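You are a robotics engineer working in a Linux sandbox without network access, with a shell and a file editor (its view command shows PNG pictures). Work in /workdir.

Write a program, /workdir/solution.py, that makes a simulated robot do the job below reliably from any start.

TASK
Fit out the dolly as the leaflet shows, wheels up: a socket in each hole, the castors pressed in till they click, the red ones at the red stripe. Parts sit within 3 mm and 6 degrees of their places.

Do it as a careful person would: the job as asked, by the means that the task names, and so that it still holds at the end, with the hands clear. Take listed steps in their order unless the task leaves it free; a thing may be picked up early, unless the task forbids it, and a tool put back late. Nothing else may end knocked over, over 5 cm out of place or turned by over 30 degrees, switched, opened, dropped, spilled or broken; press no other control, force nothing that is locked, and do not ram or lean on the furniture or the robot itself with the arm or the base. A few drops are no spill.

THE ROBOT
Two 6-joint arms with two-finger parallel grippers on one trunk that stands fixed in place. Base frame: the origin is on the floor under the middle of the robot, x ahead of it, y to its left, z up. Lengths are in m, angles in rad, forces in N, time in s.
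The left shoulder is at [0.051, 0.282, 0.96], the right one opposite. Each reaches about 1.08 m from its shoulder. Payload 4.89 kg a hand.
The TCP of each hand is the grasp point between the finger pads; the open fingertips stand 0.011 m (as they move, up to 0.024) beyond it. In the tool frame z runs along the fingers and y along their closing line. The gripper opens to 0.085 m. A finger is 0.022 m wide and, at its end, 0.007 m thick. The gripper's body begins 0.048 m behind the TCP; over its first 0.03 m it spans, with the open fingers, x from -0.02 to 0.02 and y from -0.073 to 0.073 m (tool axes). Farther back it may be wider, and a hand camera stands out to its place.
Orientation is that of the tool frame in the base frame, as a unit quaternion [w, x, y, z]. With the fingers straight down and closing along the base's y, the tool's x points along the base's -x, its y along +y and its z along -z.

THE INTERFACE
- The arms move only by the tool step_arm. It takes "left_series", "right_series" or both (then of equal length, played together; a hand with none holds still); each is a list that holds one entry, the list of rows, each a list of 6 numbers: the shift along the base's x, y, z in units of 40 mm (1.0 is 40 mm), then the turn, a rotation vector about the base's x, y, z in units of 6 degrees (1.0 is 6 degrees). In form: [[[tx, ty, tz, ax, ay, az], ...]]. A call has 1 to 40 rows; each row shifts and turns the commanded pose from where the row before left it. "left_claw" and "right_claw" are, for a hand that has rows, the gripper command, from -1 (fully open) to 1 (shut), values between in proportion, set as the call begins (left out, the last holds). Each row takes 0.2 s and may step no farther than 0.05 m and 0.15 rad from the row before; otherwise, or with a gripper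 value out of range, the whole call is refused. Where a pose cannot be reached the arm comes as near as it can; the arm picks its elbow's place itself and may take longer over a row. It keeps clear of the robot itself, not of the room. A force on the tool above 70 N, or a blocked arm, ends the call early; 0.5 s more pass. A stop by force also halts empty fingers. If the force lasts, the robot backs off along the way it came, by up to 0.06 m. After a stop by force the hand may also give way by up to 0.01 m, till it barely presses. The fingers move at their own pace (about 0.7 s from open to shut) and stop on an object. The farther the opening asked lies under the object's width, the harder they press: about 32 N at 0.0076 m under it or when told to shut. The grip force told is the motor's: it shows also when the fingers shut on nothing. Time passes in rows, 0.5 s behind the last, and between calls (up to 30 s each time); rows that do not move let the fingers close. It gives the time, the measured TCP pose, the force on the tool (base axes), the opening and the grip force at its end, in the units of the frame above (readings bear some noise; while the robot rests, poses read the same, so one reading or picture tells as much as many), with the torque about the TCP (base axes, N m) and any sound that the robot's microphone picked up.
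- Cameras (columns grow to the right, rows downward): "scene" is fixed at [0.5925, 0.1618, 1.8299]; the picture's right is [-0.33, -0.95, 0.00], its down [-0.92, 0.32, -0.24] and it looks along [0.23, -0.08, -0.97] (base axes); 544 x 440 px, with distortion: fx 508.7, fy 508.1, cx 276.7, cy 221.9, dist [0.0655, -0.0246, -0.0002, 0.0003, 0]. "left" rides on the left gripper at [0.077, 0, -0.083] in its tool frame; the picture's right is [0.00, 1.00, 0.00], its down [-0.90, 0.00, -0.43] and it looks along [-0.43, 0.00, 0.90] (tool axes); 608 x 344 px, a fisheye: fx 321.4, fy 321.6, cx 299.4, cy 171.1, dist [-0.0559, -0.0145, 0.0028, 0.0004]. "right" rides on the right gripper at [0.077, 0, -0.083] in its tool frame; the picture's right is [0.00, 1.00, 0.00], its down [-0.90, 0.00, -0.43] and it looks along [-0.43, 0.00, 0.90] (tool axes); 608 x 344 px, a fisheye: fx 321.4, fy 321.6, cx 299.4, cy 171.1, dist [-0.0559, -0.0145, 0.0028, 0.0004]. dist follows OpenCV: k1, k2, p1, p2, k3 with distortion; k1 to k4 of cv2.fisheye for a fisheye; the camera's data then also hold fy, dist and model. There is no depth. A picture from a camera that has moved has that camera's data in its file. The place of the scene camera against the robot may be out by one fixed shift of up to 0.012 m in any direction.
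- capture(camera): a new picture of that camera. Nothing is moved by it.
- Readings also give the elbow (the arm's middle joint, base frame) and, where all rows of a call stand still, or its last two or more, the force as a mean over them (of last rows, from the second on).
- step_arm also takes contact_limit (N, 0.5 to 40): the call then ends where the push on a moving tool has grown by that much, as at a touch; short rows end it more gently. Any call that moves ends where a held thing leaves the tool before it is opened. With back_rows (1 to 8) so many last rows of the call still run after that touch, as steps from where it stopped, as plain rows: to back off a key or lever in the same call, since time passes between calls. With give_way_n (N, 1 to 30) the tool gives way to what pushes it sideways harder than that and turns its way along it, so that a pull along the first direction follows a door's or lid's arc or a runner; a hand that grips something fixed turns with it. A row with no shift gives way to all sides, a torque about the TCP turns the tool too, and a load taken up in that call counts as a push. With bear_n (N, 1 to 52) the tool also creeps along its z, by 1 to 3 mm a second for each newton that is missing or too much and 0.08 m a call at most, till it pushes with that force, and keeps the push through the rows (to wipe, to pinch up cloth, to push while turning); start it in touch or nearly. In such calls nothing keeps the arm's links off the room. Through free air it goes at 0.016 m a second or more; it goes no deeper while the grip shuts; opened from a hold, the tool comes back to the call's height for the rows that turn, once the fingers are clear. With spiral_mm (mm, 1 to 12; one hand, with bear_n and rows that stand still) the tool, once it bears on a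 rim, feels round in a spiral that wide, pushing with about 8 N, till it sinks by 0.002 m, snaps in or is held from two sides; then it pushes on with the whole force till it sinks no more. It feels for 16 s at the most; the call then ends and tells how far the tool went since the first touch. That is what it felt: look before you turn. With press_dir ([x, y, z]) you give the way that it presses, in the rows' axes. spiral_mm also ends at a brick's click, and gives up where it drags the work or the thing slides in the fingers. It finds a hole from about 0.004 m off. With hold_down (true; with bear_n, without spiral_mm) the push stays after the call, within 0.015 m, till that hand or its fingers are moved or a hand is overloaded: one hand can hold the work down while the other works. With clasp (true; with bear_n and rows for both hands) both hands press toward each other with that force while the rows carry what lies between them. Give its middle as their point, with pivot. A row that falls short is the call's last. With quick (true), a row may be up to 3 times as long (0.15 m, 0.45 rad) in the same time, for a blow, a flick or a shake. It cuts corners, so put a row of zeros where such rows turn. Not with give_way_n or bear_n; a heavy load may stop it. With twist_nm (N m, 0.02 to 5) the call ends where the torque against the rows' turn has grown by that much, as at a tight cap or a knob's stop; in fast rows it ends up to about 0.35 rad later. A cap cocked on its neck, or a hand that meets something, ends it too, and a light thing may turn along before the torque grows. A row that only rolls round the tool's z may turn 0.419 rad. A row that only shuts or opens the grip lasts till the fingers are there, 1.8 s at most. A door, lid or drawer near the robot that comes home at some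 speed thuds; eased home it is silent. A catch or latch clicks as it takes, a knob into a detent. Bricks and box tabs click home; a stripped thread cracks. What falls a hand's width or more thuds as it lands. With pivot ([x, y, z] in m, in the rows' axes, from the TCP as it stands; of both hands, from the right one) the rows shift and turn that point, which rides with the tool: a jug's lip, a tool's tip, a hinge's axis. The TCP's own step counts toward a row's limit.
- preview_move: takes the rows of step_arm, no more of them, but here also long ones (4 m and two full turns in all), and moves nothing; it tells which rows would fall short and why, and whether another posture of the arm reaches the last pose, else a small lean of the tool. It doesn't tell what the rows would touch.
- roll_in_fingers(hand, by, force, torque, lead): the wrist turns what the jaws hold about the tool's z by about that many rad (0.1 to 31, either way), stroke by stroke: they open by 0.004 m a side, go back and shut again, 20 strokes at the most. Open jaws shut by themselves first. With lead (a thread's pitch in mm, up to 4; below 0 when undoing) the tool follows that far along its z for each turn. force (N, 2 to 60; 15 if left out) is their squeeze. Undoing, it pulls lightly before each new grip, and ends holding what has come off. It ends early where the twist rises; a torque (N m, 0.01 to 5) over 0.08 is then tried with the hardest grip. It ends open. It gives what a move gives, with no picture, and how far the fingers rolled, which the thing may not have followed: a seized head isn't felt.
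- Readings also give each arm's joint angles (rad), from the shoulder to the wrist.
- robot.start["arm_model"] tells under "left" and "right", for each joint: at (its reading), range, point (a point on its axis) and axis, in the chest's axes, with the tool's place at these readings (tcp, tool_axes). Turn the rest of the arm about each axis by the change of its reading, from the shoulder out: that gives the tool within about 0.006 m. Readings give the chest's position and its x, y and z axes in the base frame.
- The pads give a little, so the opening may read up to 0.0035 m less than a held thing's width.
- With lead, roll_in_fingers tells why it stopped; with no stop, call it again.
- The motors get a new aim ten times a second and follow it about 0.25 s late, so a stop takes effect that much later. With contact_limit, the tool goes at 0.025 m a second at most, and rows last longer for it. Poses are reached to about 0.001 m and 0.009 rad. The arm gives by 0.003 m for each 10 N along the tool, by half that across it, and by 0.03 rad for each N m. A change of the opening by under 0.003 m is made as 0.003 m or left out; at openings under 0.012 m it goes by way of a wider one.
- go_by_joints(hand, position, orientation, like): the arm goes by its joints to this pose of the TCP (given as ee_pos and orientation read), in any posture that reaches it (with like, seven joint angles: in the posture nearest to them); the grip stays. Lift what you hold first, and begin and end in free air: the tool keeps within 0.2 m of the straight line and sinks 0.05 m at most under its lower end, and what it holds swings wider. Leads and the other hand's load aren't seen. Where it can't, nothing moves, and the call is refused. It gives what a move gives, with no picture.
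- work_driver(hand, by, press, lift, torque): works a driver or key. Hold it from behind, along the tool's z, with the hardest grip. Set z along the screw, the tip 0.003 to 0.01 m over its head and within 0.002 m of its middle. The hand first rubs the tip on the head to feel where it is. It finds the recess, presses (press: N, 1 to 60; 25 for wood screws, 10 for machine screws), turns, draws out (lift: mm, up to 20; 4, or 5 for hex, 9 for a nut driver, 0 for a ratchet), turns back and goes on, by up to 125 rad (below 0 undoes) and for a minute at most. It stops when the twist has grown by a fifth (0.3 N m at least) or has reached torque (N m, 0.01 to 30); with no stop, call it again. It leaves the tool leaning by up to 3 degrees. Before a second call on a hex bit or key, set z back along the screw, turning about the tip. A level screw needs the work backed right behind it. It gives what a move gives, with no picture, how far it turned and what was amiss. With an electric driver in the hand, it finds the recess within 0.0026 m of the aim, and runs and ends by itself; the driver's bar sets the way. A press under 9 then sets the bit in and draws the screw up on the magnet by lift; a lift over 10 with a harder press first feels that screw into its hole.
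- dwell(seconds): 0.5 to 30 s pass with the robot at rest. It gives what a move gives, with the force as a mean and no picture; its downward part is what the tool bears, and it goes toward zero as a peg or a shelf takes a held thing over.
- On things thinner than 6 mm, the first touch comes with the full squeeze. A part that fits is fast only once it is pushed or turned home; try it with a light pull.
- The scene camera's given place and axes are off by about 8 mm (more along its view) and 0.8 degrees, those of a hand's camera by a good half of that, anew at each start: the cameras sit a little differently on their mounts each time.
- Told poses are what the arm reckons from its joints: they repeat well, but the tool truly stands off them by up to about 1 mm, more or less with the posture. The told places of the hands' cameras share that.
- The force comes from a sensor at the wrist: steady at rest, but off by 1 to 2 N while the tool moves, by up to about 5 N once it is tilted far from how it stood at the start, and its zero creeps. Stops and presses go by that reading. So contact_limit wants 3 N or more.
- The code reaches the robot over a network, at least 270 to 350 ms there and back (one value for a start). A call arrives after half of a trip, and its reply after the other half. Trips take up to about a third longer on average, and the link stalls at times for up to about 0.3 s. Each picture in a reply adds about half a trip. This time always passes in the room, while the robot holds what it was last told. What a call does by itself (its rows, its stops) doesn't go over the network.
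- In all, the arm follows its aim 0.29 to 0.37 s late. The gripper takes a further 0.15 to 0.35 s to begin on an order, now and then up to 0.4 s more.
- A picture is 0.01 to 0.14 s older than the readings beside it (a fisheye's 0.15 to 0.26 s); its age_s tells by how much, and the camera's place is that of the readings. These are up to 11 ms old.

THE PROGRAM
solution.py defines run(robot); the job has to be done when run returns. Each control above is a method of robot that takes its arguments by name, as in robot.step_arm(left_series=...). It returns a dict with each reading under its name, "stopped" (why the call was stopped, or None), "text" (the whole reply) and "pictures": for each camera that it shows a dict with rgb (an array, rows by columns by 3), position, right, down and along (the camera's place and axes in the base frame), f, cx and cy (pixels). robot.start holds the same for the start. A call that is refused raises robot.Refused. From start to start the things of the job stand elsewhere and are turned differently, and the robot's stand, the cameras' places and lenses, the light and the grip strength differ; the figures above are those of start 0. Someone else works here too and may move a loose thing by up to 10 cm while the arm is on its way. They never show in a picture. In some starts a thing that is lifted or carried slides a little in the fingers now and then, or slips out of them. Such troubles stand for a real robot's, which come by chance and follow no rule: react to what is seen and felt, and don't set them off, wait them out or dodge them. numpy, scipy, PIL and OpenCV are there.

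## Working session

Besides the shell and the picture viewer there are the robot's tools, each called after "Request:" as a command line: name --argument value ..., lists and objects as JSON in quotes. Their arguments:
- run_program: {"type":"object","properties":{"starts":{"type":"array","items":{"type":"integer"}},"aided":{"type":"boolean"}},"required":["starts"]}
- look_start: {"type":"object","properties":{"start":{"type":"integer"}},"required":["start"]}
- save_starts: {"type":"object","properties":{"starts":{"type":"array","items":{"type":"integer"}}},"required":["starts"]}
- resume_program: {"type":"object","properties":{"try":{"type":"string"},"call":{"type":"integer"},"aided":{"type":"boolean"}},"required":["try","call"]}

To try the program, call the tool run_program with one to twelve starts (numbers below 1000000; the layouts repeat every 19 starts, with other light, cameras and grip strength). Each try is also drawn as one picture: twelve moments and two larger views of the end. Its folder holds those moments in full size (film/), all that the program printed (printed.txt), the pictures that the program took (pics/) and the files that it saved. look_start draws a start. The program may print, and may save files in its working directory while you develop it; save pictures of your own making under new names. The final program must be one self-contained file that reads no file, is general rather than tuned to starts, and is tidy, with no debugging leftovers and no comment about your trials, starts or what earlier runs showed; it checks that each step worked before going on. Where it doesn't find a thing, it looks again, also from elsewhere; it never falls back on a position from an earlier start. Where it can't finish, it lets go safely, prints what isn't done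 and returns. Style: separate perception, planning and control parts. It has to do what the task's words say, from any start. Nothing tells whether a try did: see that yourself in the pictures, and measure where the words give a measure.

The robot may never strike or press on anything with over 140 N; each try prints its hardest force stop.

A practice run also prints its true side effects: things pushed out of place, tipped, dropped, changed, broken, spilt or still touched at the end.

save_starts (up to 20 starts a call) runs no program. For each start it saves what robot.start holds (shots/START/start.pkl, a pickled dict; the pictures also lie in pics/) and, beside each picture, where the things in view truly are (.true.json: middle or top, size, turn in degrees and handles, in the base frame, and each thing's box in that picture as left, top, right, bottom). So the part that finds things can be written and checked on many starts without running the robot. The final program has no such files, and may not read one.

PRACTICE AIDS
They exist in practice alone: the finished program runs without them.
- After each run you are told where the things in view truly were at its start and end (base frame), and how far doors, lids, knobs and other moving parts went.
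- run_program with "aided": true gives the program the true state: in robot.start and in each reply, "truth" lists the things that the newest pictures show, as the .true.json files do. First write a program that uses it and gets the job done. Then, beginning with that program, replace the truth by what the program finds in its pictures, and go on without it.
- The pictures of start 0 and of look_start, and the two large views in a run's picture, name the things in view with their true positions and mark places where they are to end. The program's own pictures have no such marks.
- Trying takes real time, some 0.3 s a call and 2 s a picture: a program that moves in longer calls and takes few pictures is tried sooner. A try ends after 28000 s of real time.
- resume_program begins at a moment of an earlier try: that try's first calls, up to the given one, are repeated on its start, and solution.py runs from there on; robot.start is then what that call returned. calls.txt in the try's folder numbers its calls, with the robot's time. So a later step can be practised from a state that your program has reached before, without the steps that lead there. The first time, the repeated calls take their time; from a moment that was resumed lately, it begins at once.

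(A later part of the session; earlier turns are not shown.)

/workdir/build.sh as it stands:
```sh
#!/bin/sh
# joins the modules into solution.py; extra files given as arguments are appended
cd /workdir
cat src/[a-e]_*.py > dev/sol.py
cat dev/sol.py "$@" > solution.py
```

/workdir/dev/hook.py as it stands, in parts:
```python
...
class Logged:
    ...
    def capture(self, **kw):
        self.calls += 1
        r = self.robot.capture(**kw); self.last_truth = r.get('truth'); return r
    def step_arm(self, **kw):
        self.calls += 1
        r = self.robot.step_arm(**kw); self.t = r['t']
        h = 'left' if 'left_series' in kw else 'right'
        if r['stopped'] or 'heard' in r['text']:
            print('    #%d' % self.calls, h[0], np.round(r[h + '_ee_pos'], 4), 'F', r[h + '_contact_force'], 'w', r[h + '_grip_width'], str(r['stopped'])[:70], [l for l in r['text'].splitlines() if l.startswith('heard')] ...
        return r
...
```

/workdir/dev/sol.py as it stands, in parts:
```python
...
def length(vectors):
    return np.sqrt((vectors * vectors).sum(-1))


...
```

```bash
cd /workdir; cat dev/hook.py dev/t_shots.py dev/t_plan.py dev/t_why.py dev/t_board.py dev/t_find.py; ls runs; cat runs/012_start9/log.txt | cut -c1-200 | head -150
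```

```text
# ---- practice only
import pickle, time
VERBOSE = True
def TRACE(name, where, r):
    if VERBOSE: print('   ', name, np.round(where, 3 if np.ndim(where) else 1), 'e%.2f c%.2f' % (r.edges, r.colours))
class Logged:
    def __init__(self, robot):
        self.robot, self.start, self.shots, self.calls, self.t = robot, robot.start, [], 0, 0
    def capture(self, **kw):
        self.calls += 1
        r = self.robot.capture(**kw); self.last_truth = r.get('truth'); return r
    def step_arm(self, **kw):
        self.calls += 1
        r = self.robot.step_arm(**kw); self.t = r['t']
        h = 'left' if 'left_series' in kw else 'right'
        if r['stopped'] or 'heard' in r['text']:
            print('    #%d' % self.calls, h[0], np.round(r[h + '_ee_pos'], 4), 'F', r[h + '_contact_force'], 'w', r[h + '_grip_width'], str(r['stopped'])[:70], [l for l in r['text'].splitlines() if l.startswith('heard')])
        return r
MID = {SOCKET: np.array([0, 0, -0.006]), GREY_CASTOR: np.array([0.011, 0, 0.0195]), RED_CASTOR: np.array([0.017, 0, 0.0195])}
NAMES = {SOCKET: 'castor socket', GREY_CASTOR: 'grey castor', RED_CASTOR: 'red braked castor'}
def versus(robot, kind, pose):
    T = [t for t in (robot.last_truth or []) if t['name'] == NAMES[kind]]
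    if not T: return ''
    c = spot(pose, MID[kind]); t = min(T, key=lambda t: length(c - t['centre']))
    yaw = np.degrees(np.arctan2(pose[1, 0], pose[0, 0]))
    return 'err %s yaw %.0f tilt %.0f/%.0f' % (np.round((c - t['centre']) * 1000, 1), 0 if kind is SOCKET else (yaw - t['yaw'] + 180) % 360 - 180, tilt(pose[:3, 2]) / DEGREE, t['tilt'])
def _wrap():
    take, held, confirm, leave, lower = Job.take, Scene.find_held, Scene.confirm, Job.leave, Arm.lower_into
    def take2(self, route):
        p = route.part
        print('#%d t%.0f take %s %s %s cost %.1f w%.0f lean %.0f' % (self.robot.calls, self.robot.t, p.kind.name, np.round(spot(inverse(self.scene.board), p.centre) * 1000), self.arm.side, route.cost, route.width * 1000, tilt(-(p.pose @ route.grasp)[:3, 2]) / DEGREE))
        take(self, route)
    def held2(self, load, view):
        before = load.pose; r = held(self, load, view)
        ROBOT.shots.append(dict(tag='held', call=ROBOT.calls, rgb=view.rgb, side=[a.side for a in JOB.arms if a.camera is view.camera][0], tool=view.tool, mm=view.millimetres, kind=load.kind.name, before=view.tool @ before, after=None if r is None else view.tool @ r, truth=ROBOT.last_truth, parts=[(p.kind.name, p.pose) for p in self.parts]))
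        if r is not None and ROBOT.last_truth: print('        ', versus(ROBOT, load.kind, view.tool @ r), '| before', versus(ROBOT, load.kind, view.tool @ before))
        return r
    def confirm2(self, part, view):
        before = part.pose; r = confirm(self, part, view)
        ROBOT.shots.append(dict(tag='confirm', call=ROBOT.calls, rgb=view.rgb, side=[a.side for a in JOB.arms if a.camera is view.camera][0], tool=view.tool, mm=view.millimetres, kind=part.kind.name, before=before, after=part.pose if r else None, truth=ROBOT.last_truth, parts=[(p.kind.name, p.pose) for p in self.parts if p is not part]))
        if ROBOT.last_truth: print('        ', versus(ROBOT, part.kind, part.pose), 'reg', np.round((view.tool - view.told)[:3, 3] * 1000, 1))
        return r
    def leave2(self, station):
        print('    leave', 'pressed' if station.pressed else 'hole' if station.in_hole else 'lying', np.round(spot(inverse(self.scene.board), station.pose[:3, 3]) * 1000), 'lean %.0f' % (tilt(-self.arm.pose[:3, 2]) / DEGREE), 'F', self.arm.force)
        leave(self, station)
    def lower2(self, seated):
        r = lower(self, seated); print('    lowered, left %.1f' % (r * 1000), np.round((self.pose - seated)[:2, 3] * 1000, 1)); return r
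    Job.take, Scene.find_held, Scene.confirm, Job.leave, Arm.lower_into = take2, held2, confirm2, leave2, lower2
_wrap()
def run(robot):
    global ROBOT, JOB
    import io, contextlib, traceback
    ROBOT = Logged(robot); JOB = job = Job(ROBOT); t0 = time.time(); out = io.StringIO()
    with contextlib.redirect_stdout(out):
        try:
            try: job.do()
            except Stuck as reason: print(f"Stopping: {reason}.")
            job.finish()
        except Exception: print(traceback.format_exc())
    open('log.txt', 'w').write(out.getvalue())
    lines = out.getvalue().splitlines()
    print('\n'.join(l[:110] for l in lines if l.startswith(('Looking', 'Stopping', 'Not done', 'Traceback')))[-700:])
    print('moves %d calls %d t %.0f real %.0f' % (sum(' take ' in l for l in lines), ROBOT.calls, ROBOT.t, time.time() - t0))
    if job.scene: pickle.dump(dict(shots=ROBOT.shots, board=job.scene.board, deck=job.scene.deck, cams={a.side: {k: v for k, v in vars(a.camera).items() if k != 'rays'} for a in job.arms}), open('shots.pkl', 'wb'))
import sys,pickle,glob; sys.path.insert(0,'/workdir/dev')
from t_col import *
K={k.name:k for k in KINDS.values()}
def loadshots(run):
    d=pickle.load(open(glob.glob('/workdir/runs/%s*/shots.pkl'%run)[0],'rb')); cams={}
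    for h,c in d['cams'].items(): cams[h]=Camera.__new__(Camera); cams[h].__dict__.update(c)
    for s in d['shots']:
        v=View.__new__(View); v.camera,v.tool,v.told,v.millimetres,v.rgb=cams[s['side']],s['tool'],s['tool'],s['mm'],s['rgb']
        s['view']=v; s['kind']=K[s['kind']]; S=Scene(d['board'],d['deck']); S.parts=[Part(K[n],p) for n,p in s['parts']]; s['scene']=S
    return d['shots']
def tile(s,pose=None,scale=1.0):
    pose=pose if pose is not None else s['before'] if s['after'] is None else s['after']
    im=draw(s['view'],[(s['kind'].shape,pose)],1.5*scale,s['scene'].screens())[:,int(190*scale):int(720*scale)].copy()
    cv2.putText(im,'%s %d'%(s['tag'],s['call']),(5,20),0,0.7,(0,255,255),2); return im
if __name__=='__main__':
    sh=loadshots(sys.argv[1]); want=[int(a) for a in sys.argv[2:]]
    print([(s['tag'][0],s['call']) for s in sh] if not want else '')
    if want: sheet([tile(min(sh,key=lambda s:abs(s['call']-w)),None,0.8) for w in want],'/workdir/v/a.png',4,1)
from t_col import *
K={k.name:k for k in KINDS.values()}
for k in K.values(): print(k.name,len(grasps_for(k).tools),np.unique(grasps_for(k).widths,return_counts=True))
for f in sorted(glob.glob('/workdir/runs/*/survey.pkl')):
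    s,d,cams,V,T=load(f); c=pickle.load(open(f.replace('survey','cal'),'rb'))
    if sys.argv[1:] and str(s) not in sys.argv[1:]: continue
    S=Scene(c['B'],c['D']); S.parts=[Part(K[n],p) for n,p in c['parts']]
    chains=[Chain(d['start'],h) for h in ('left','right')]; done=[]; out=[]; t=time.time()
    for kind in (SOCKET,GREY_CASTOR,RED_CASTOR):
        for pose in S.places(kind):
            for hop in range(4):
                goal=Station(kind,pose,True,0.011*(kind is SOCKET),kind is not SOCKET)
                R=[]
                for p in S.parts:
                    if p.kind is kind and p not in done:
                        room=Room(S.board,[q for q in S.parts if q is not p])
                        stops=[] if kind is SOCKET else list(standing_stations(kind,room,[pose[:3,3]]))
                        r=Route(chains,room,p,[goal],stops)
                        if r.cost>4: r=Route(chains,room,p,[goal],stops+list(lying_stations(kind,room))+([] if kind is SOCKET else list(standing_stations(kind,room,moved(S.board,CASTOR_RACK_HOLES)))))
                        R.append((r,room))
                r,room=min(R,key=lambda r:r[0].cost+5*length(r[0].part.centre-pose[:3,3]))
                if not np.isfinite(r.cost): out.append('NONE'); done.append(r.part); r.part.pose=pose; break
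                st,tool=r.destinations(chains[r.arm],room,Part(kind,inverse(r.grasp)),r.width)[0]
                out.append('%s%s c%.1f w%d l%d>%d%s'%(kind.name[0],'LR'[r.arm],r.cost,r.width*1000,tilt(-(r.part.pose@r.grasp)[:3,2])/DEGREE,tilt(-tool[:3,2])/DEGREE,'' if st is goal else '~' if not st.in_hole else '*' if length(st.pose[:3,3]-pose[:3,3])<0.01 else '#'))
                r.part.pose=st.pose
                if st is goal: done.append(r.part); break
    print(s%19,'%.0fs'%(time.time()-t),' | '.join(out[2:]))
from t_col import *
K={k.name:k for k in KINDS.values()}
for f in sorted(glob.glob('/workdir/runs/*/survey.pkl')):
    s,d,cams,V,T=load(f); c=pickle.load(open(f.replace('survey','cal'),'rb'))
    if sys.argv[1:] and str(s%19) not in sys.argv[1:]: continue
    S=Scene(c['B'],c['D']); S.parts=[Part(K[n],p) for n,p in c['parts'][:4]]
    chains=[Chain(d['start'],h) for h in ('left','right')]
    for p in S.parts:
        room=Room(S.board,[q for q in S.parts if q is not p]); G=grasps_for(p.kind)
        cost,tools=Station(p.kind,p.pose).stances(chains,room,G); ok=np.isfinite(cost).any(0)
        if ok.sum()>6: continue
        L=inverse(S.board)@p.pose
        print(s%19,p.kind.name,(L[:3,3]*1000).round(),'z',L[:3,2].round(1),'ok',ok.sum())
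        T0=p.pose@G.tools; ch=chains[int(L[0,3]>0)]; rows=[]
        for i in np.nonzero(T0[:,2,2]<-.5)[0]:
            j=ch.joints(T0[i]); rows.append((room.hand_gaps(T0[i][None],G.widths[i]+PLAY)[0]*1000,G.widths[i]*1000,tilt(-T0[i][:3,2])/DEGREE,ch.strain(j),room.arm_gaps(ch,j[None])[0]*1000,j[2],j[5],cost[:,i].min()))
        print(np.array(sorted(rows,reverse=True)[:6]))
import sys,time,pickle; sys.path.insert(0,'/workdir/dev')
from sol import *
np.set_printoptions(suppress=True,precision=3)
deck={0:(.855,.1),1:(.905,-.05),2:(.855,.05),3:(.805,0),4:(.805,.05),5:(.805,.1),6:(.805,0),7:(.805,.15),8:(.805,.05),9:(.805,0),10:(.905,.1),11:(.805,-.05),12:(.805,-.05),13:(.805,.05),14:(.805,.05),15:(.855,0),16:(.805,.05),17:(.805,.15),18:(.805,.05)}
if __name__=='__main__':
  for s in list(range(22))+[34,36,55,1000,54321,999983]:
    st=pickle.load(open(f'shots/{s}/start.pkl','rb')); t=time.time()
    V=[View(Camera(p),p) for p in st['pictures'].values()]
    B,m=find_board(V); print(s,(B[:3,3]-(*deck[s%19],0.752))*1000,np.degrees(np.arctan2(B[1,0],B[0,0])).round(1),m.round(2),round(time.time()-t,1),find_deck(V,B)[1,0].round())
from t_col import *
import sol
def compare(part,T):
    c=spot(part.pose,MID[part.kind]); t=min((t for t in T if KINDS.get(t['name']) is part.kind),key=lambda t:length(c-t['centre']))
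    yaw=np.degrees(np.arctan2(part.pose[1,0],part.pose[0,0])); tl=tilt(part.pose[:3,2])/DEGREE
    return length(c-t['centre'])*1000, 0 if part.kind is SOCKET else (yaw-t['yaw']+180)%360-180, tl-t['tilt']
if __name__=='__main__':
  ims=[]
  for f in sorted(glob.glob('/workdir/runs/*/survey.pkl')):
    s,d,cams,V,T=load(f)
    if sys.argv[1:] and str(s) not in sys.argv[1:]: continue
    B,m=find_board(V); B,D,q=calibrate(V,B,find_deck(V,B)); t=time.time(); tr=[]
    sol.TRACE=lambda n,pl,r: tr.append('%s%.2f/%.2f'%(n[0],r.edges,r.colours)+('' if r.edges>0.42 else str(pl.round(2))))
    S=Scene(B,D); S.update(V); P=S.parts; print(s,'%.1fs'%(time.time()-t),' '.join(tr)); print('    ',' | '.join('%s %.1f %.0f %.0f'%(p.kind.name[0],*compare(p,T)) for p in P))
    pickle.dump(dict(B=B,D=D,mounts={h:c.mount for h,c in cams.items()},hues={h:c.mat_hue for h,c in cams.items()},tools=[v.tool for v in V],parts=[(p.kind.name,p.pose) for p in P]),open(f.replace('survey','cal'),'wb'))
    for p in P:
        e=compare(p,T)
        if e[0]>2.5 or abs(e[1])>3 or abs(e[2])>3:
            for v in p.views[:4]: ims.append(cv2.getRectSubPix(draw(v,[(p.kind.shape,p.pose)],2.5,S.screens()),(300,300),tuple(v.pixels(spot(p.pose,p.kind.shape.middle)[None])[0]*2.5)))
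  if ims: sheet(ims[:30],'/workdir/v/a.png',6,1)
002_start15
003_start0
005_start0
006_start0
007_start9
008_start9
009_start57
009_start58
010_start59
010_start61
010_start63
010_start65
010_start68
010_start69
010_start71
010_start72
010_start73
011_start9
012_start9
    red castor [0.348 0.104 0.032] e0.72 c0.52
    red castor [ 0.404 -0.024  0.024] e0.74 c0.47
    grey castor [-0.3   0.04  0.08] e0.56 c0.64
    grey castor [-0.308 -0.048  0.064] e0.60 c0.60
    socket [-0.212  0.04   0.024] e0.78 c0.76
    socket [0.3   0.104 0.024] e0.83 c0.84
    socket [ 0.276 -0.04   0.024] e0.78 c0.76
    socket [-0.164 -0.144  0.024] e0.81 c0.75
#24 t88 take socket [-215.   40.   26.] left cost 0.9 w28 lean 10
    confirm socket 0.3 e0.71 c0.60
         err [-0.2 -0.9 -0.9] yaw 0 tilt 0/0 reg [ 0.6  0.4 -0. ]
    held socket 0.3 e0.56 c0.57
         err [-0.2 -0.2 -0.9] yaw 0 tilt 1/0 | before err [-0.4 -0.2 -0.8] yaw 0 tilt 0/0
    held socket 0.2 e0.60 c0.61
         err [ 0.8  0.1 -1.2] yaw 0 tilt 0/1 | before err [ 0.8 -0.  -1.2] yaw 0 tilt 0/1
    #35 l [0.8684 0.106  0.8057] F [0.0, -0.5, 1.0] w 0.0275 stopped in row 15 (left hand): the force on the tool changed by as muc []
    lowered, left -1.2 [ 0.7 -0.4]
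    leave hole [-108.   66.   28.] lean 9 F [ 0.  -0.5  1. ]
    confirm socket 0.3 e0.69 c0.76
         err [-0.2  0.  -1. ] yaw 0 tilt 0/0 reg [-0.3  0.4  0.1]
#39 t133 take socket [298. 103.  26.] right cost 1.1 w28 lean 10
    confirm socket 0.1 e0.69 c0.83
         err [-0.1 -1.  -0.6] yaw 0 tilt 0/0 reg [-0.1  0.4  0. ]
    held socket 0.3 e0.51 c0.34
         err [ 0.2  0.1 -0.6] yaw 0 tilt 0/1 | before err [ 0.1  0.3 -0.7] yaw 0 tilt 0/1
    held socket 0.2 e0.52 c0.49
         err [ 0.7  0.2 -1.3] yaw 0 tilt 0/1 | before err [ 0.7  0.3 -1.4] yaw 0 tilt 0/1
    #50 r [ 0.8669 -0.1079  0.8234] F [0.0, 0.9, 0.4] w 0.0272 stopped in row 7 (right hand): the force on the tool changed by as muc []
    #51 r [ 0.8681 -0.1071  0.8052] F [0.1, 0.5, 1.9] w 0.0272 stopped in row 4 (right hand): it sank and bears again, or is held fro []
    lowered, left -2.3 [1.2 0.5]
    leave hole [108.  66.  28.] lean 10 F [0.2 0.  0.3]
    confirm socket 0.2 e0.72 c0.76
         err [-0.1 -0.7 -1. ] yaw 0 tilt 0/0 reg [ 0.  -0.3 -0.3]
#56 t178 take socket [-165. -149.   26.] left cost 0.8 w28 lean 0
    confirm socket 0.2 e0.68 c0.92
         err [-0.3 -0.8 -0.5] yaw 0 tilt 0/0 reg [-0.  -0.2  0.3]
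Looking again: the fingers did not shut on the socket as they should.
    again grey castor [-0.297  0.04   0.07 ] e0.72 c0.66
    again grey castor [-0.297 -0.05   0.07 ] e0.65 c0.01
    again socket [-0.165 -0.149  0.026] e0.00 c-1.00
    again socket [-0.108  0.066  0.033] e0.92 c0.62
    grey castor [-0.036  0.136  0.048] e0.37 c0.41
    grey castor [-0.044  0.112  0.064] e0.16 c0.05
    grey castor [-0.044  0.16   0.032] e0.26 c0.42
    grey castor [-0.052  0.088  0.08 ] e0.16 c0.07
    grey castor [-0.068  0.12   0.056] e0.36 c0.42
    grey castor [-0.076  0.08   0.088] e0.35 c0.31
    socket [-0.212 -0.136  0.016] e0.82 c0.80
    again grey castor [-0.297  0.04   0.07 ] e0.63 c0.64
    again socket [-0.108  0.066  0.033] e0.90 c0.59
    again socket [-0.206 -0.135  0.015] e0.83 c0.74
    grey castor [-0.308 -0.048  0.072] e0.61 c0.62
#80 t250 take socket [-206. -135.   15.] left cost 1.9 w28 lean 40
    confirm socket 0.2 e0.77 c0.85
         err [-0.2 -0.7 -0.6] yaw 0 tilt 70/72 reg [ 0.4  0.  -0.2]
    held socket 0.4 e0.64 c0.82
         err [-0.5 -0.5 -1.4] yaw 0 tilt 70/72 | before err [-0.5 -0.7 -1.5] yaw 0 tilt 70/72
    held socket 0.2 e0.59 c0.72
         err [-0.2 -0.9 -0.4] yaw 0 tilt 1/1 | before err [-0.1 -1.  -0.4] yaw 0 tilt 0/1
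    lowered, left -1.2 [-0.2  0.2]
    leave hole [-108.  -66.   28.] lean 32 F [ 1.  -0.9  1.7]
    confirm socket 0.2 e0.79 c0.70
         err [-0.3 -0.9 -1.1] yaw 0 tilt 0/0 reg [-0.2 -0.1 -0.5]
#95 t305 take socket [274. -43.  26.] right cost 1.8 w28 lean 0
    confirm socket 0.1 e0.70 c0.79
         err [-0.3 -0.6 -0.8] yaw 0 tilt 0/0 reg [ 0.2  0.1 -0.2]
    held socket 0.5 e0.50 c0.75
         err [-0.7 -1.1 -1.3] yaw 0 tilt 1/0 | before err [-0.9 -0.9 -1.4] yaw 0 tilt 0/0
    held socket 0.2 e0.57 c0.60
         err [ 0.4 -0.1 -0.9] yaw 0 tilt 0/1 | before err [ 0.5 -0.3 -0.9] yaw 0 tilt 0/1
    #106 r [ 0.7401 -0.108   0.8063] F [-0.1, 0.0, 1.4] w 0.0272 stopped in row 14 (right hand): the force on the tool changed by as mu []
    lowered, left 0.0 [0.3 0. ]
    leave hole [108. -66.  28.] lean 1 F [-0.1  0.   1.4]
    confirm socket 0.2 e0.67 c0.77
         err [-0.2 -0.7 -1.1] yaw 0 tilt 0/0 reg [-0.1  0.2 -0.4]
#110 t347 take grey castor [-297.   40.   70.] left cost 0.0 w50 lean 15
    confirm grey castor 0.6 e0.73 c0.56
         err [-0.1 -0.7 -0.5] yaw -0 tilt 0/0 reg [-0.2  0.2 -0.2]
    held grey castor 1.5 e0.09 c0.36
    slid grey castor 19.7 e0.33 c0.63
         err [ 7.9 -2.  -8.6] yaw -5 tilt 3/3 | before err [ 1.1 -0.8  9.8] yaw -1 tilt 0/3
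    held grey castor 1.8 e0.32 c0.50
         err [ 7.8 -1.5 -9. ] yaw -5 tilt 1/4 | before err [ 8.5 -1.5 -8.8] yaw -5 tilt 0/4
    #121 l [0.863  0.0972 0.8727] F [0.5, -0.4, 1.4] w 0.0499 stopped in row 9 (left hand): the force on the tool changed by as much []
    #123 l [0.8603 0.0957 0.862 ] F [0.8, -0.7, 1.3] w 0.0499 stopped in row 5 (left hand): the force on the tool changed by as much []
    #124 l [0.8664 0.095  0.8163] F [-0.2, -0.1, 0.5] w 0.0499 stopped in row 4 (left hand): it sank and bears again, or is held from []
    lowered, left -1.4 [ 4.4 -2.4]
    leave pressed [-108.   66.   37.] lean 16 F [ 0.  -0.2 -0.2]
    confirm grey castor 0.7 e0.24 c-0.08
         err [19.8 12.2 10.4] yaw -18 tilt 0/76 reg [ 0.   0.2 -0.2]
Looking again: the grey castor does not show where it was left.
    again socket [0.108 0.066 0.033] e0.91 c0.40
    again socket [-0.108  0.066  0.033] e0.44 c0.45
    again socket [-0.108 -0.066  0.032] e0.86 c0.70
    again socket [ 0.108 -0.066  0.033] e0.88 c0.44
    grey castor [-0.1    0.064  0.064] e0.34 c0.40
    grey castor [-0.084  0.08   0.04 ] e0.31 c0.41
    grey castor [-0.1    0.04   0.048] e0.23 c0.38
    grey castor [-0.172 -0.168  0.032] e0.20 c0.12
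    grey castor [0.02 0.2  0.04] e0.11 c0.32
    grey castor [-0.18  -0.192  0.016] e0.24 c0.18
    socket [-0.092  0.024  0.056] e0.22 c0.40
    socket [-0.108  0.064  0.064] e0.26 c0.45
    socket [-0.212  0.224  0.032] e0.16 c0.28
    socket [-0.196  0.2    0.056] e0.28 c0.49
    socket [-0.06   0.224  0.04 ] e0.06 c0.57
    socket [-0.092  0.2    0.072] e0.10 c0.56
    again grey castor [-0.297 -0.05   0.07 ] e0.61 c0.60
    again socket [0.108 0.066 0.033] e0.93 c0.39
    again socket [-0.108 -0.066  0.033] e0.84 c0.55
    again socket [ 0.108 -0.066  0.032] e0.92 c0.46
    grey castor [-0.1    0.056  0.056] e0.65 c0.53
    socket [-0.404 -0.152  0.   ] e0.51 c0.53
    socket [-0.34  -0.152  0.   ] e0.53 c0.46
    socket [-0.084  0.224  0.04 ] e0.15 c0.60
    socket [-0.58  -0.064  0.072] e0.22 c0.88
    socket [-0.212  0.224  0.032] e0.20 c0.51
    socket [-0.116  0.064  0.04 ] e0.78 c0.37
#160 t503 take grey castor [-297.  -50.   70.] left cost 0.2 w50 lean 15
    confirm grey castor 0.7 e0.72 c0.62
         err [-0.4 -0.6 -0.2] yaw -0 tilt 0/0 reg [-0.3  0.4 -0.3]
    held grey castor 0.4 e0.67 c0.64
         err [-0.1 -0.1 -1.1] yaw -0 tilt 0/0 | before err [-0.3  0.1 -1.1] yaw -0 tilt 0/0
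    held grey castor 0.2 e0.66 c0.29
         err [ 0.5  0.3 -0.2] yaw -0 tilt 0/0 | before err [ 0.4  0.3 -0.1] yaw -0 tilt 0/0
    #171 l [0.8673 0.094  0.8614] F [0.2, -0.8, 1.6] w 0.0496 stopped in row 8 (left hand): the force on the tool changed by as much []
    lowered, left 20.0 [0.4 0.5]
    held grey castor 0.7 e0.65 c0.26
         err [-0.2 -0.6 -0.7] yaw 0 tilt 1/1 | before err [-0.1 -0.6 -1. ] yaw 0 tilt 0/1
    held grey castor 0.1 e0.66 c0.28
         err [-0.2 -0.6 -0.7] yaw 0 tilt 1/1 | before err [-0.2 -0.6 -0.7] yaw 0 tilt 1/1
    #177 l [0.8678 0.0949 0.8529] F [0.3, -0.3, -0.5] w 0.0496 stopped in row 11 (left hand): the force on the tool changed by as muc []
    #178 l [0.8676 0.093  0.8412] F [0.5, 0.2, 2.0] w 0.0496 stopped in row 4 (left hand): it sank and bears again, or is held from []
    #179 l [0.8676 0.0934 0.8413] F [-0.2, -0.5, 0.7] w 0.0496 stopped in row 4 (left hand): the force on the tool changed by as much []
    lowered, left 2.1 [ 0.4 -1.1]
    #184 l [0.8687 0.0936 0.8391] F [-4.9, 3.1, 25.9] w 0.0496 None ['heard: snap']
    leave pressed [-108.   66.   37.] lean 17 F [-1.5  2.1  1.5]
    confirm grey castor 0.6 e0.77 c0.56
         err [-0.2  0.1 -1.3] yaw -1 tilt 0/0 reg [0.  0.2 0.1]
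#190 t603 take grey castor [-85.  66.  49.] left cost 6.1 w10 lean 14
    confirm grey castor 0.7 e0.16 c0.07
         err [ 2.7 14.1  0.3] yaw 25 tilt 76/91 reg [ 0.5 -0.2 -0. ]
Looking again: the grey castor is not where it was.
    again socket [0.108 0.066 0.033] e0.90 c0.40
    again socket [-0.108 -0.066  0.033] e0.86 c0.64
    again socket [ 0.108 -0.066  0.032] e0.91 c0.42
    again grey castor [-0.095  0.066  0.077] e0.59 c0.61
    grey castor [-0.06   0.064  0.048] e0.69 c0.73
#199 t636 take grey castor [-65.  64.  43.] left cost 5.0 w10 lean 1
    confirm grey castor 0.4 e0.60 c0.61
```

```bash
cd /workdir; cat dev/t_col.py dev/sheet.py; cat runs/012_start9/log.txt | cut -c1-170 | sed -n 150,330p; cd dev; python t_shots.py 012 117 119 206 208 318 355 127 168
```

```text
from t_cal import *
KINDS={'castor socket':SOCKET,'grey castor':GREY_CASTOR,'red braked castor':RED_CASTOR}
MID={SOCKET:np.array([0,0,-0.006]),GREY_CASTOR:np.array([0.011,0,0.0195]),RED_CASTOR:np.array([0.017,0,0.0195])}
def loadcal(f):
    s,d,cams,V,T=load(f); c=pickle.load(open(f.replace('survey','cal'),'rb'))
    for h in cams: cams[h].mount=c['mounts'][h]
    for v,t in zip(V,c['tools']): v.tool=t
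    return s,V,T,c['B'],c['D']
def refit(kind,pose,V,screens,reaches=(5,3,2)):
    back=inverse(np.array([v.pose for v in V]))
    x,n,b=fit_edges([(v,kind.shape) for v in V],lambda x:back@pose@twist(x,kind.centre),np.array([.003]*3+[.15]*3),reaches,screens)
    return pose@twist(x,kind.centre),b.sum()/max(n.sum(),1)
if __name__=='__main__':
  rows=[]
  for f in sorted(glob.glob('/workdir/runs/*/survey.pkl')):
    s,V,T,B,D=loadcal(f); P=[]
    for t in T:
        k=KINDS.get(t['name'])
        if k is None: continue
        near=[v for v in V if length(v.pose[:3,3]-t['centre'])<0.42]; best=(None,0)
        if k is SOCKET: Rs=[turn(Z,a*DEGREE)@turn(X,t['tilt']*DEGREE) for a in (range(0,360,20) if t['tilt']>5 else [0])]
        else: Rs=[turn(Z,t['yaw']*DEGREE)@turn(X,sg*t['tilt']*DEGREE)@turn(Y,p*DEGREE) for sg in (-1,1) for p in ((0,) if t['tilt'] in (0,91) else range(-60,61,15))]
        for R in Rs:
            pose=shift(t['centre'])@R@shift(-MID[k]); r=refit(k,pose,near,[(BOARD,B),(DECK,D)])
            if r[1]>best[1]: best=r
        P.append((k,best[0],best[1]))
    print(s,[(k.name[0],round(q,2)) for k,p,q in P])
    refs=[]
    for iv,v in enumerate(V):
        rays=v.camera.rays[::3]@v.pose[:3,:3].T; eye=v.pose[:3,3]; depth=np.full(len(rays),np.inf); col=np.full(len(rays),-1)
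        for sh,p in [(Shape([Solid(corners(block((-.6,.55),(-.2,.18),(-.1,-.0121))),BENCH,spacing=1)]),B),(BOARD,B),(DECK,D),(finger_shape(v.millimetres),v.tool)]+[(k.shape,p) for k,p,q in P]:
            b=inverse(p); r,c=sh.cast(spot(b,eye),rays@b[:3,:3].T)
            if sh is finger_shape(v.millimetres): c=c*0-1
            if sh is DECK: c=np.where(c==RED,9,c)
            col=np.where(r<depth,c,col); depth=np.minimum(r,depth)
        col[depth>0.45]=-1
        L=np.log(cv2.GaussianBlur(v.rgb.astype(np.float32),(0,0),0.8)+6).reshape(-1,3)[::3]; F=np.c_[L[:,0]-L[:,1],L[:,2]-L[:,1],L[:,1]]
        g=np.median(F[col==GREEN],0); w=np.median(F[col==WOOD],0); refs.append(np.r_[g,w-g])
        for c in range(10):
            i=np.nonzero(col==c)[0]; i=RANDOM.permutation(i)[:300]
            rows.append(np.c_[np.full(len(i),s),np.full(len(i),iv),np.full(len(i),c),F[i]-g,np.tile(g,(len(i),1))])
    refs=np.array(refs); print('   L',refs[:5].mean(0),refs[:5].std(0),' R',refs[5:].mean(0),refs[5:].std(0))
  np.save('/workdir/dev/col.npy',np.concatenate(rows))
import sys,cv2,numpy as np,glob,os
def sheet(files,out,cols=2,scale=1.3):
    ims=[]
    for f in files:
        im=cv2.imread(f) if isinstance(f,str) else f
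        im=cv2.resize(im,None,fx=scale,fy=scale,interpolation=cv2.INTER_CUBIC)
        if isinstance(f,str): cv2.putText(im,os.path.basename(f)[:-4],(5,20),0,0.6,(0,255,255),2)
        ims.append(im)
    H=max(i.shape[0] for i in ims); W=max(i.shape[1] for i in ims)
    ims=[cv2.copyMakeBorder(i,0,H-i.shape[0],0,W-i.shape[1],0) for i in ims]
    while len(ims)%cols: ims.append(ims[0]*0)
    cv2.imwrite(out,np.vstack([np.hstack(ims[k:k+cols]) for k in range(0,len(ims),cols)]))
if __name__=='__main__':
    sheet(sys.argv[4:],sys.argv[1],int(sys.argv[2]),float(sys.argv[3]))
    confirm grey castor 0.4 e0.60 c0.61
         err [ 0.3 -0.8 -1.5] yaw 0 tilt 91/91 reg [-0.1  0.3 -0.2]
    #205 l [0.8148 0.0816 0.8575] F [-1.1, -2.8, -3.8] w 0.0099 None ['heard: pop']
    held grey castor 0.4 e0.36 c0.14
    slid grey castor 113.9 e0.36 c0.45
         err [ 18.8  -1.1 -29.3] yaw -5 tilt 20/109 | before err [ 1.4 -0.4  8.2] yaw -1 tilt 91/109
    held grey castor 1.1 e0.31 c0.27
    slid grey castor 11.9 e0.35 c0.45
         err [ 12.6   5.6 -44.2] yaw -7 tilt 4/128 | before err [  7.8   3.6 -34.4] yaw -6 tilt 1/128
    held grey castor 0.2 e0.34 c0.30
         err [ 11.3   2.5 -44.7] yaw -7 tilt 0/131 | before err [ 11.3   2.5 -44.7] yaw -7 tilt 0/131
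    lowered, left -1.3 [-0.3  0.5]
    leave pressed [-108.  -66.   37.] lean 23 F [ 0.   1.1 -0.8]
    confirm grey castor 0.4 e0.25 c-0.06
         err [ 5.8 16.2  8.4] yaw 3 tilt 0/91 reg [-0.1 -0.1  0.3]
Looking again: the grey castor does not show where it was left.
    again socket [0.108 0.066 0.033] e0.96 c0.63
    again socket [-0.108 -0.066  0.033] e0.62 c0.65
    again socket [ 0.108 -0.066  0.032] e0.90 c0.45
    again grey castor [-0.095  0.066  0.077] e0.64 c0.46
    grey castor [-0.084 -0.04   0.032] e0.31 c0.52
    grey castor [-0.092 -0.064  0.056] e0.67 c0.58
#238 t731 take grey castor [-77. -51.  46.] right cost 4.0 w50 lean 50
    confirm grey castor 0.3 e0.72 c0.75
         err [-0.1 -1.1 -1. ] yaw -0 tilt 92/91 reg [-0.1 -1.1  0.4]
    held grey castor 1.4 e0.66 c0.79
         err [-0.5 -0.9 -0.9] yaw 0 tilt 92/92 | before err [-0.3 -1.2 -1.4] yaw 1 tilt 92/92
    held grey castor 0.6 e0.74 c0.47
         err [-1.  -1.  -0.8] yaw 1 tilt 0/1 | before err [-1.  -1.2 -0.7] yaw 0 tilt 0/1
    #249 r [0.7173 0.0979 0.8346] F [2.7, 2.9, 0.9] w 0.0493 stopped in row 16 (right hand): the force on the tool changed by as mu []
    lowered, left 2.3 [0.4 0.4]
    leave hole [-108.  -66.   37.] lean 76 F [2.7 2.9 0.9]
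    confirm grey castor 1.9 e0.70 c0.63
         err [ 0. -1. -1.] yaw 2 tilt 3/0 reg [-1.4 -0.1 -0.3]
#253 t776 take grey castor [-97. -71.  78.] left cost 0.0 w50 lean 3
    confirm grey castor 1.9 e0.66 c0.52
         err [-0.1 -1.2 -1.2] yaw -1 tilt 0/0 reg [-0.  -0.2  0.2]
    held grey castor 0.7 e0.60 c0.49
         err [-0.7 -0.5 -1. ] yaw -1 tilt 0/0 | before err [-0.9 -0.5 -1.6] yaw -1 tilt 0/0
    #263 l [0.7405 0.0947 0.8334] F [-3.8, 3.8, 22.5] w 0.0496 None ['heard: snap']
    leave pressed [-108.  -66.   37.] lean 0 F [1.1 2.4 4.4]
    confirm grey castor 1.1 e0.71 c0.54
         err [-0.5 -0.5 -1.1] yaw -1 tilt 0/0 reg [-0.3 -0.2 -0. ]
#268 t812 take red castor [419. -37.  15.] right cost 2.2 w50 lean 32
    confirm red castor 0.4 e0.75 c0.73
         err [-0.2 -0.6 -0.4] yaw -0 tilt 92/91 reg [ 0.2 -0.8  0.3]
    held red castor 1.6 e0.73 c0.65
         err [-0.4 -0.9 -0.5] yaw -1 tilt 93/91 | before err [-0.7 -1.2 -1. ] yaw -1 tilt 91/91
    held red castor 0.2 e0.78 c0.05
    slid red castor 0.2 e0.78 c0.05
Looking again: it does not show how the red castor is held.
    #279 r [ 0.7728 -0.0113  0.8534] F [1.5, 1.2, 1.6] w 0.0496 stopped in row 13 (right hand): the force on the tool changed by as mu []
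    again socket [0.108 0.066 0.033] e0.84 c0.64
    again socket [ 0.108 -0.066  0.032] e0.79 c0.66
    again grey castor [-0.095  0.068  0.078] e0.79 c0.55
    again grey castor [-0.095 -0.065  0.077] e0.67 c0.39
    red castor [ 0.044 -0.072  0.032] e0.74 c0.60
#288 t872 take red castor [ 39. -60.  43.] right cost 1.6 w50 lean 46
    confirm red castor 0.7 e0.75 c0.68
         err [-0.7 -0.  -0.5] yaw 0 tilt 91/91 reg [-0.3 -0.8 -0.2]
    held red castor 0.8 e0.71 c0.70
         err [-0.7 -0.1 -0.9] yaw -0 tilt 91/91 | before err [-1.2  0.1 -0.8] yaw 0 tilt 91/91
    held red castor 0.2 e0.69 c0.13
    slid red castor 0.2 e0.69 c0.13
         err [ 0.4 -0.4 -1.3] yaw -1 tilt 0/0 | before err [ 0.3 -0.5 -1.3] yaw -1 tilt 0/0
    #299 r [ 0.8587 -0.1211  0.8434] F [1.7, 2.7, 1.7] w 0.0493 stopped in row 16 (right hand): the force on the tool changed by as mu []
    lowered, left 2.2 [0.2 0.2]
    #303 r [ 0.8589 -0.1209  0.8413] F [1.6, 1.2, 23.4] w 0.0493 None ['heard: snap']
    leave pressed [108.  66.  37.] lean 46 F [1.1 2.1 4.2]
    confirm red castor 0.7 e0.67 c0.25
         err [ 0.2 -0.9 -1.2] yaw -1 tilt 0/0 reg [-0.1 -0.4 -0.7]
#308 t924 take red castor [369. 107.  16.] right cost 3.3 w50 lean 1
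    confirm red castor 0.6 e0.75 c0.65
         err [-0.2 -1.2 -0.3] yaw -0 tilt 91/91 reg [ 0.1 -1.  -0.1]
    held red castor 0.4 e0.79 c0.48
         err [-0.4 -1.2 -0.1] yaw -0 tilt 90/91 | before err [-0.1 -1.5 -0.2] yaw -0 tilt 90/91
    held red castor 3.5 e0.71 c0.40
    slid red castor 38.8 e0.22 c0.43
Looking again: it does not show how the red castor is held.
    #320 r [ 0.7226 -0.4032  0.8224] F [-1.4, 2.2, -1.2] w 0.0496 stopped in row 12 (right hand): the force on the tool changed by as mu []
    again red castor [0.121 0.066 0.077] e0.45 c-0.33
    red castor [ 0.444 -0.12   0.008] e0.25 c0.16
    red castor [ 0.468 -0.128  0.   ] e0.71 c0.29
    again socket [0.108 0.066 0.033] e0.43 c-0.10
    again socket [ 0.108 -0.066  0.032] e0.85 c0.78
    again grey castor [-0.096 -0.065  0.077] e0.72 c0.39
    again red castor [ 0.465 -0.108  0.005] e0.71 c0.27
    red castor [0.116 0.072 0.088] e0.68 c0.16
    socket [0.02  0.208 0.048] e0.23 c0.55
    socket [0.132 0.224 0.04 ] e0.30 c0.30
    socket [0.156 0.208 0.064] e0.39 c0.40
    socket [0.132 0.192 0.08 ] e0.20 c0.35
    socket [0.116 0.056 0.032] e0.79 c0.39
#339 t1021 take red castor [ 465. -108.    5.] right cost 1.7 w50 lean 62
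    confirm red castor 0.3 e0.79 c0.64
         err [-0.6 -0.5 -0.9] yaw 0 tilt 107/107 reg [ 0.  -1.4 -0. ]
    held red castor 0.8 e0.72 c0.68
         err [ 0.2 -1.  -0.7] yaw 0 tilt 107/107 | before err [ 0.  -0.9 -0.8] yaw 1 tilt 107/107
    held red castor 0.2 e0.68 c0.21
         err [-0.  -0.4 -0.4] yaw 0 tilt 0/0 | before err [-0.2 -0.4 -0.4] yaw 0 tilt 0/0
    #350 r [ 0.7264 -0.1206  0.8471] F [-0.2, 3.1, 0.0] w 0.0483 stopped in row 14 (right hand): the force on the tool changed by as mu []
    lowered, left 5.8 [-4.6  2.2]
    held red castor 3.0 e0.45 c0.27
         err [-2.3 -0.6  0.3] yaw 1 tilt 1/2 | before err [-2.4 -0.3  2.7] yaw 1 tilt 1/2
    held red castor 3.5 e0.57 c0.27
    slid red castor 39.2 e0.35 c0.32
         err [ 31.8   1.  -15.7] yaw 6 tilt 5/1 | before err [-2.4 -0.7  1.2] yaw 0 tilt 0/1
    held red castor 0.7 e0.32 c0.36
         err [ 30.2  -2.6 -18.1] yaw 6 tilt 0/5 | before err [ 30.4  -2.5 -18.2] yaw 6 tilt 0/5
    lowered, left 1.5 [0.6 0.1]
    leave pressed [108. -66.  37.] lean 41 F [3.9 1.  6.8]
    confirm red castor 1.2 e0.16 c-0.54
         err [64.7 25.2 40.4] yaw -36 tilt 0/91 reg [-0.7  0.2 -0.6]
Looking again: the red castor does not show where it was left.
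    again grey castor [-0.095  0.069  0.078] e0.00 c0.00
    again socket [ 0.108 -0.066  0.033] e0.31 c0.08
    again red castor [0.121 0.067 0.077] e0.69 c0.27
    red castor [ 0.164 -0.168  0.   ] e0.79 c0.67
    grey castor [ 0.124 -0.064  0.04 ] e0.00 c0.20
    grey castor [0.196 0.224 0.064] e0.12 c0.15
    grey castor [0.196 0.2   0.08 ] e0.10 c0.16
    grey castor [ 0.124 -0.168  0.072] e0.18 c0.12
    grey castor [0.228 0.224 0.08 ] e0.04 c0.12
    grey castor [0.188 0.176 0.088] e0.07 c0.13
    socket [ 0.116 -0.072  0.056] e0.86 c0.46
    again socket [-0.108  0.066  0.032] e0.48 c-0.02
    again grey castor [-0.095 -0.065  0.077] e0.75 c0.40
    again red castor [0.121 0.066 0.077] e0.68 c0.25
    again red castor [ 0.16  -0.15   0.016] e0.79 c0.65
    again socket [ 0.121 -0.066  0.042] e0.88 c0.42
    grey castor [-0.084  0.064  0.088] e0.71 c0.43
    socket [0.02  0.224 0.04 ] e0.18 c0.48
    socket [-0.252 -0.16   0.056] e0.50 c0.64
    socket [-0.276 -0.16   0.04 ] e0.38 c0.65
    socket [-0.228 -0.16   0.072] e0.40 c0.63
    socket [-0.196 -0.16   0.088] e0.64 c0.37
    socket [-0.044  0.184  0.064] e0.16 c0.46
    again grey castor [-0.096 -0.065  0.078] e0.68 c0.44
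    again red castor [0.121 0.066 0.077] e0.67 c0.25
    again red castor [ 0.16  -0.15   0.016] e0.78 c0.60
    again socket [ 0.121 -0.066  0.042] e0.84 c0.40
    again grey castor [-0.096  0.069  0.078] e0.64 c0.37
    socket [-0.404 -0.152  0.   ] e0.57 c0.47
    socket [-0.34  -0.152  0.   ] e0.52 c0.44
    socket [-0.412 -0.12   0.056] e0.25 c-0.06
    socket [-0.228  0.224  0.032] e0.19 c0.53
    socket [0.02  0.224 0.04 ] e0.18 c0.42
    socket [-0.38  -0.152  0.016] e0.66 c0.56
    again grey castor [-0.096 -0.065  0.078] e0.67 c0.44
    again red castor [0.121 0.066 0.077] e0.68 c0.27
    again red castor [ 0.16  -0.15   0.016] e0.78 c0.60
    again socket [ 0.121 -0.066  0.042] e0.84 c0.38
    again grey castor [-0.095  0.068  0.078] e0.64 c0.37
    socket [-0.404 -0.152  0.   ] e0.58 c0.49
    socket [-0.34  -0.152  0.   ] e0.49 c0.48
    socket [-0.412 -0.12   0.056] e0.25 c-0.03
    socket [-0.228  0.224  0.032] e0.20 c0.53
    socket [0.02  0.224 0.04 ] e0.17 c0.52
    socket [-0.38  -0.152  0.016] e0.69 c0.55
    again grey castor [-0.096 -0.065  0.078] e0.64 c0.42
    again red castor [0.121 0.066 0.078] e0.67 c0.26
    again red castor [ 0.16  -0.15   0.015] e0.78 c0.60
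    again socket [ 0.12  -0.066  0.042] e0.84 c0.38
    again grey castor [-0.095  0.068  0.078] e0.64 c0.41
    socket [-0.34  -0.152  0.   ] e0.56 c0.49
    socket [-0.404 -0.152  0.   ] e0.58 c0.43
    socket [-0.228  0.224  0.032] e0.20 c0.39
    socket [-0.092  0.224  0.04 ] e0.15 c0.58
    socket [-0.436  0.136  0.   ] e0.15 c0.55
    socket [-0.436  0.072  0.   ] e0.05 c0.50
#431 t1301 take red castor [ 160. -150.   15.] left cost 0.9 w50 lean 31
    confirm red castor 0.3 e0.76 c0.75
         err [ 0.1 -1.  -0.3] yaw 0 tilt 91/91 reg [ 0.6 -0.4  0.3]
    held red castor 1.4 e0.71 c0.71
         err [-0.2 -0.3 -1.1] yaw -0 tilt 92/91 | before err [-0.4 -0.9 -1.4] yaw 0 tilt 91/91
    held red castor 0.3 e0.69 c0.31
         err [-0.3 -1.  -1.2] yaw -0 tilt 0/1 | before err [-0.4 -0.9 -1.1] yaw -0 tilt 0/1
    #442 l [0.8245 0.3128 0.8532] F [1.1, -1.6, 0.3] w 0.0496 stopped in row 7 (left hand): the force on the tool changed by as much []
    lowered, left -0.1 [-0.8  0.9]
    leave hole [-310.   40.   30.] lean 62 F [ 6.8 -8.9 10.6]
    confirm red castor 1.7 e0.30 c0.42
```

View /workdir/v/a.png

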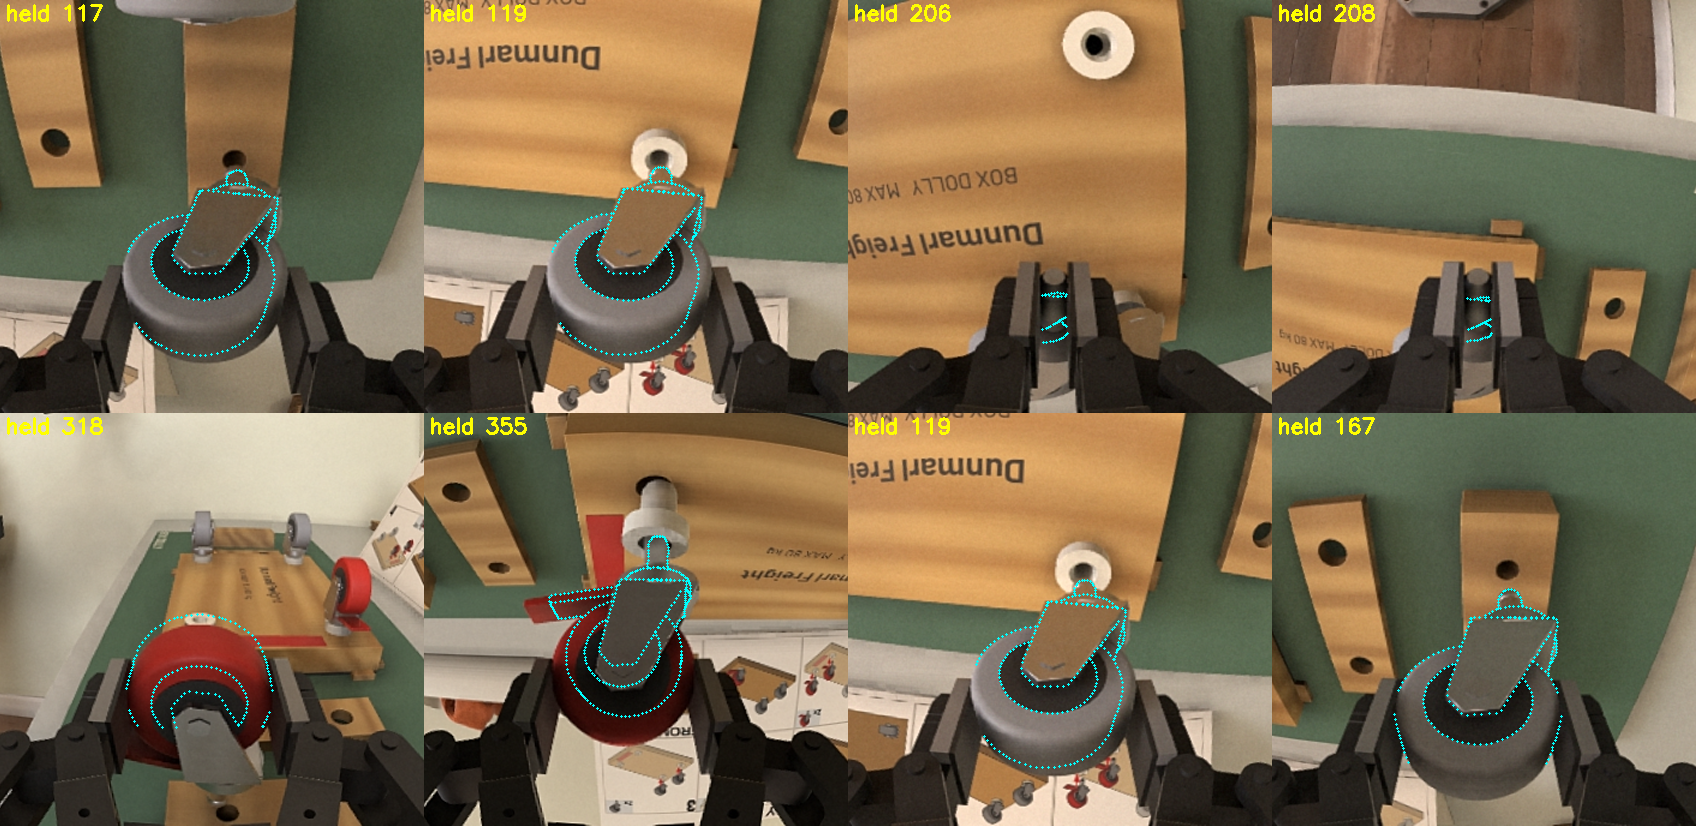

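```bash
cd /workdir; sed -n 166,174p runs/012_start9/calls.txt; cat > dev/exp13.py <<'EOF'

def run(robot):
    np.set_printoptions(suppress=True, precision=1)
    r = robot.step_arm(left_series=[[[0]*6]*4])
    def st(r): return np.array(r['left_ee_pos'])*1000, np.array(r['left_contact_force']), np.array(r['left_moment'])
    p0, f0, m0 = st(r); print(p0, f0, m0)
    def mv(d, **kw):
        d = np.array(d, float); n = max(1, int(np.ceil(length(d)/3)))
        r = robot.step_arm(left_series=[[[*(d/n/40), 0, 0, 0]]*n + [[0]*6]*3], **kw)
        return r
    for off in [(0, 0), (2, 0), (0, -3)]:
        mv([*off, 0]); mv([0, 0, -4]); out = []
        for k in range(8):
            r = mv([0, 0, -2]); p, f, m = st(r); out.append('%s%s' % (p - p0, f - f0))
            if length(f - f0) > 22: break
        print(off, ' '.join(out))
        mv([-off[0], -off[1], 0]); r = mv([0, 0, 4 + 2*(k+1)]); print('  back', st(r)[0]-p0, st(r)[1]-f0, r['left_grip_width'])
    t = robot.capture(camera='left')['truth']; print([(x['name'], x['centre'], x['tilt']) for x in t if 'castor' in x['name'] and x['centre'][1] > 0.08 and x['centre'][0] > 0.84])
    mv([1.5, 1.5, -4])
    r = robot.step_arm(left_series=[[[0]*6]*20], bear_n=10, give_way_n=2.5, press_dir=[0, 0, -1]); print(r['t'], st(r)[0]-p0, st(r)[1]-f0, r['stopped'], r['left_orientation'])
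EOF
./build.sh dev/exp13.py
```

```text
166 528.3 s step_arm
167 528.6 s capture
168 534.6 s step_arm
169 535.0 s capture
170 537.3 s step_arm
171 539.8 s step_arm
172 557.4 s step_arm
173 559.7 s step_arm
174 560.1 s capture
```

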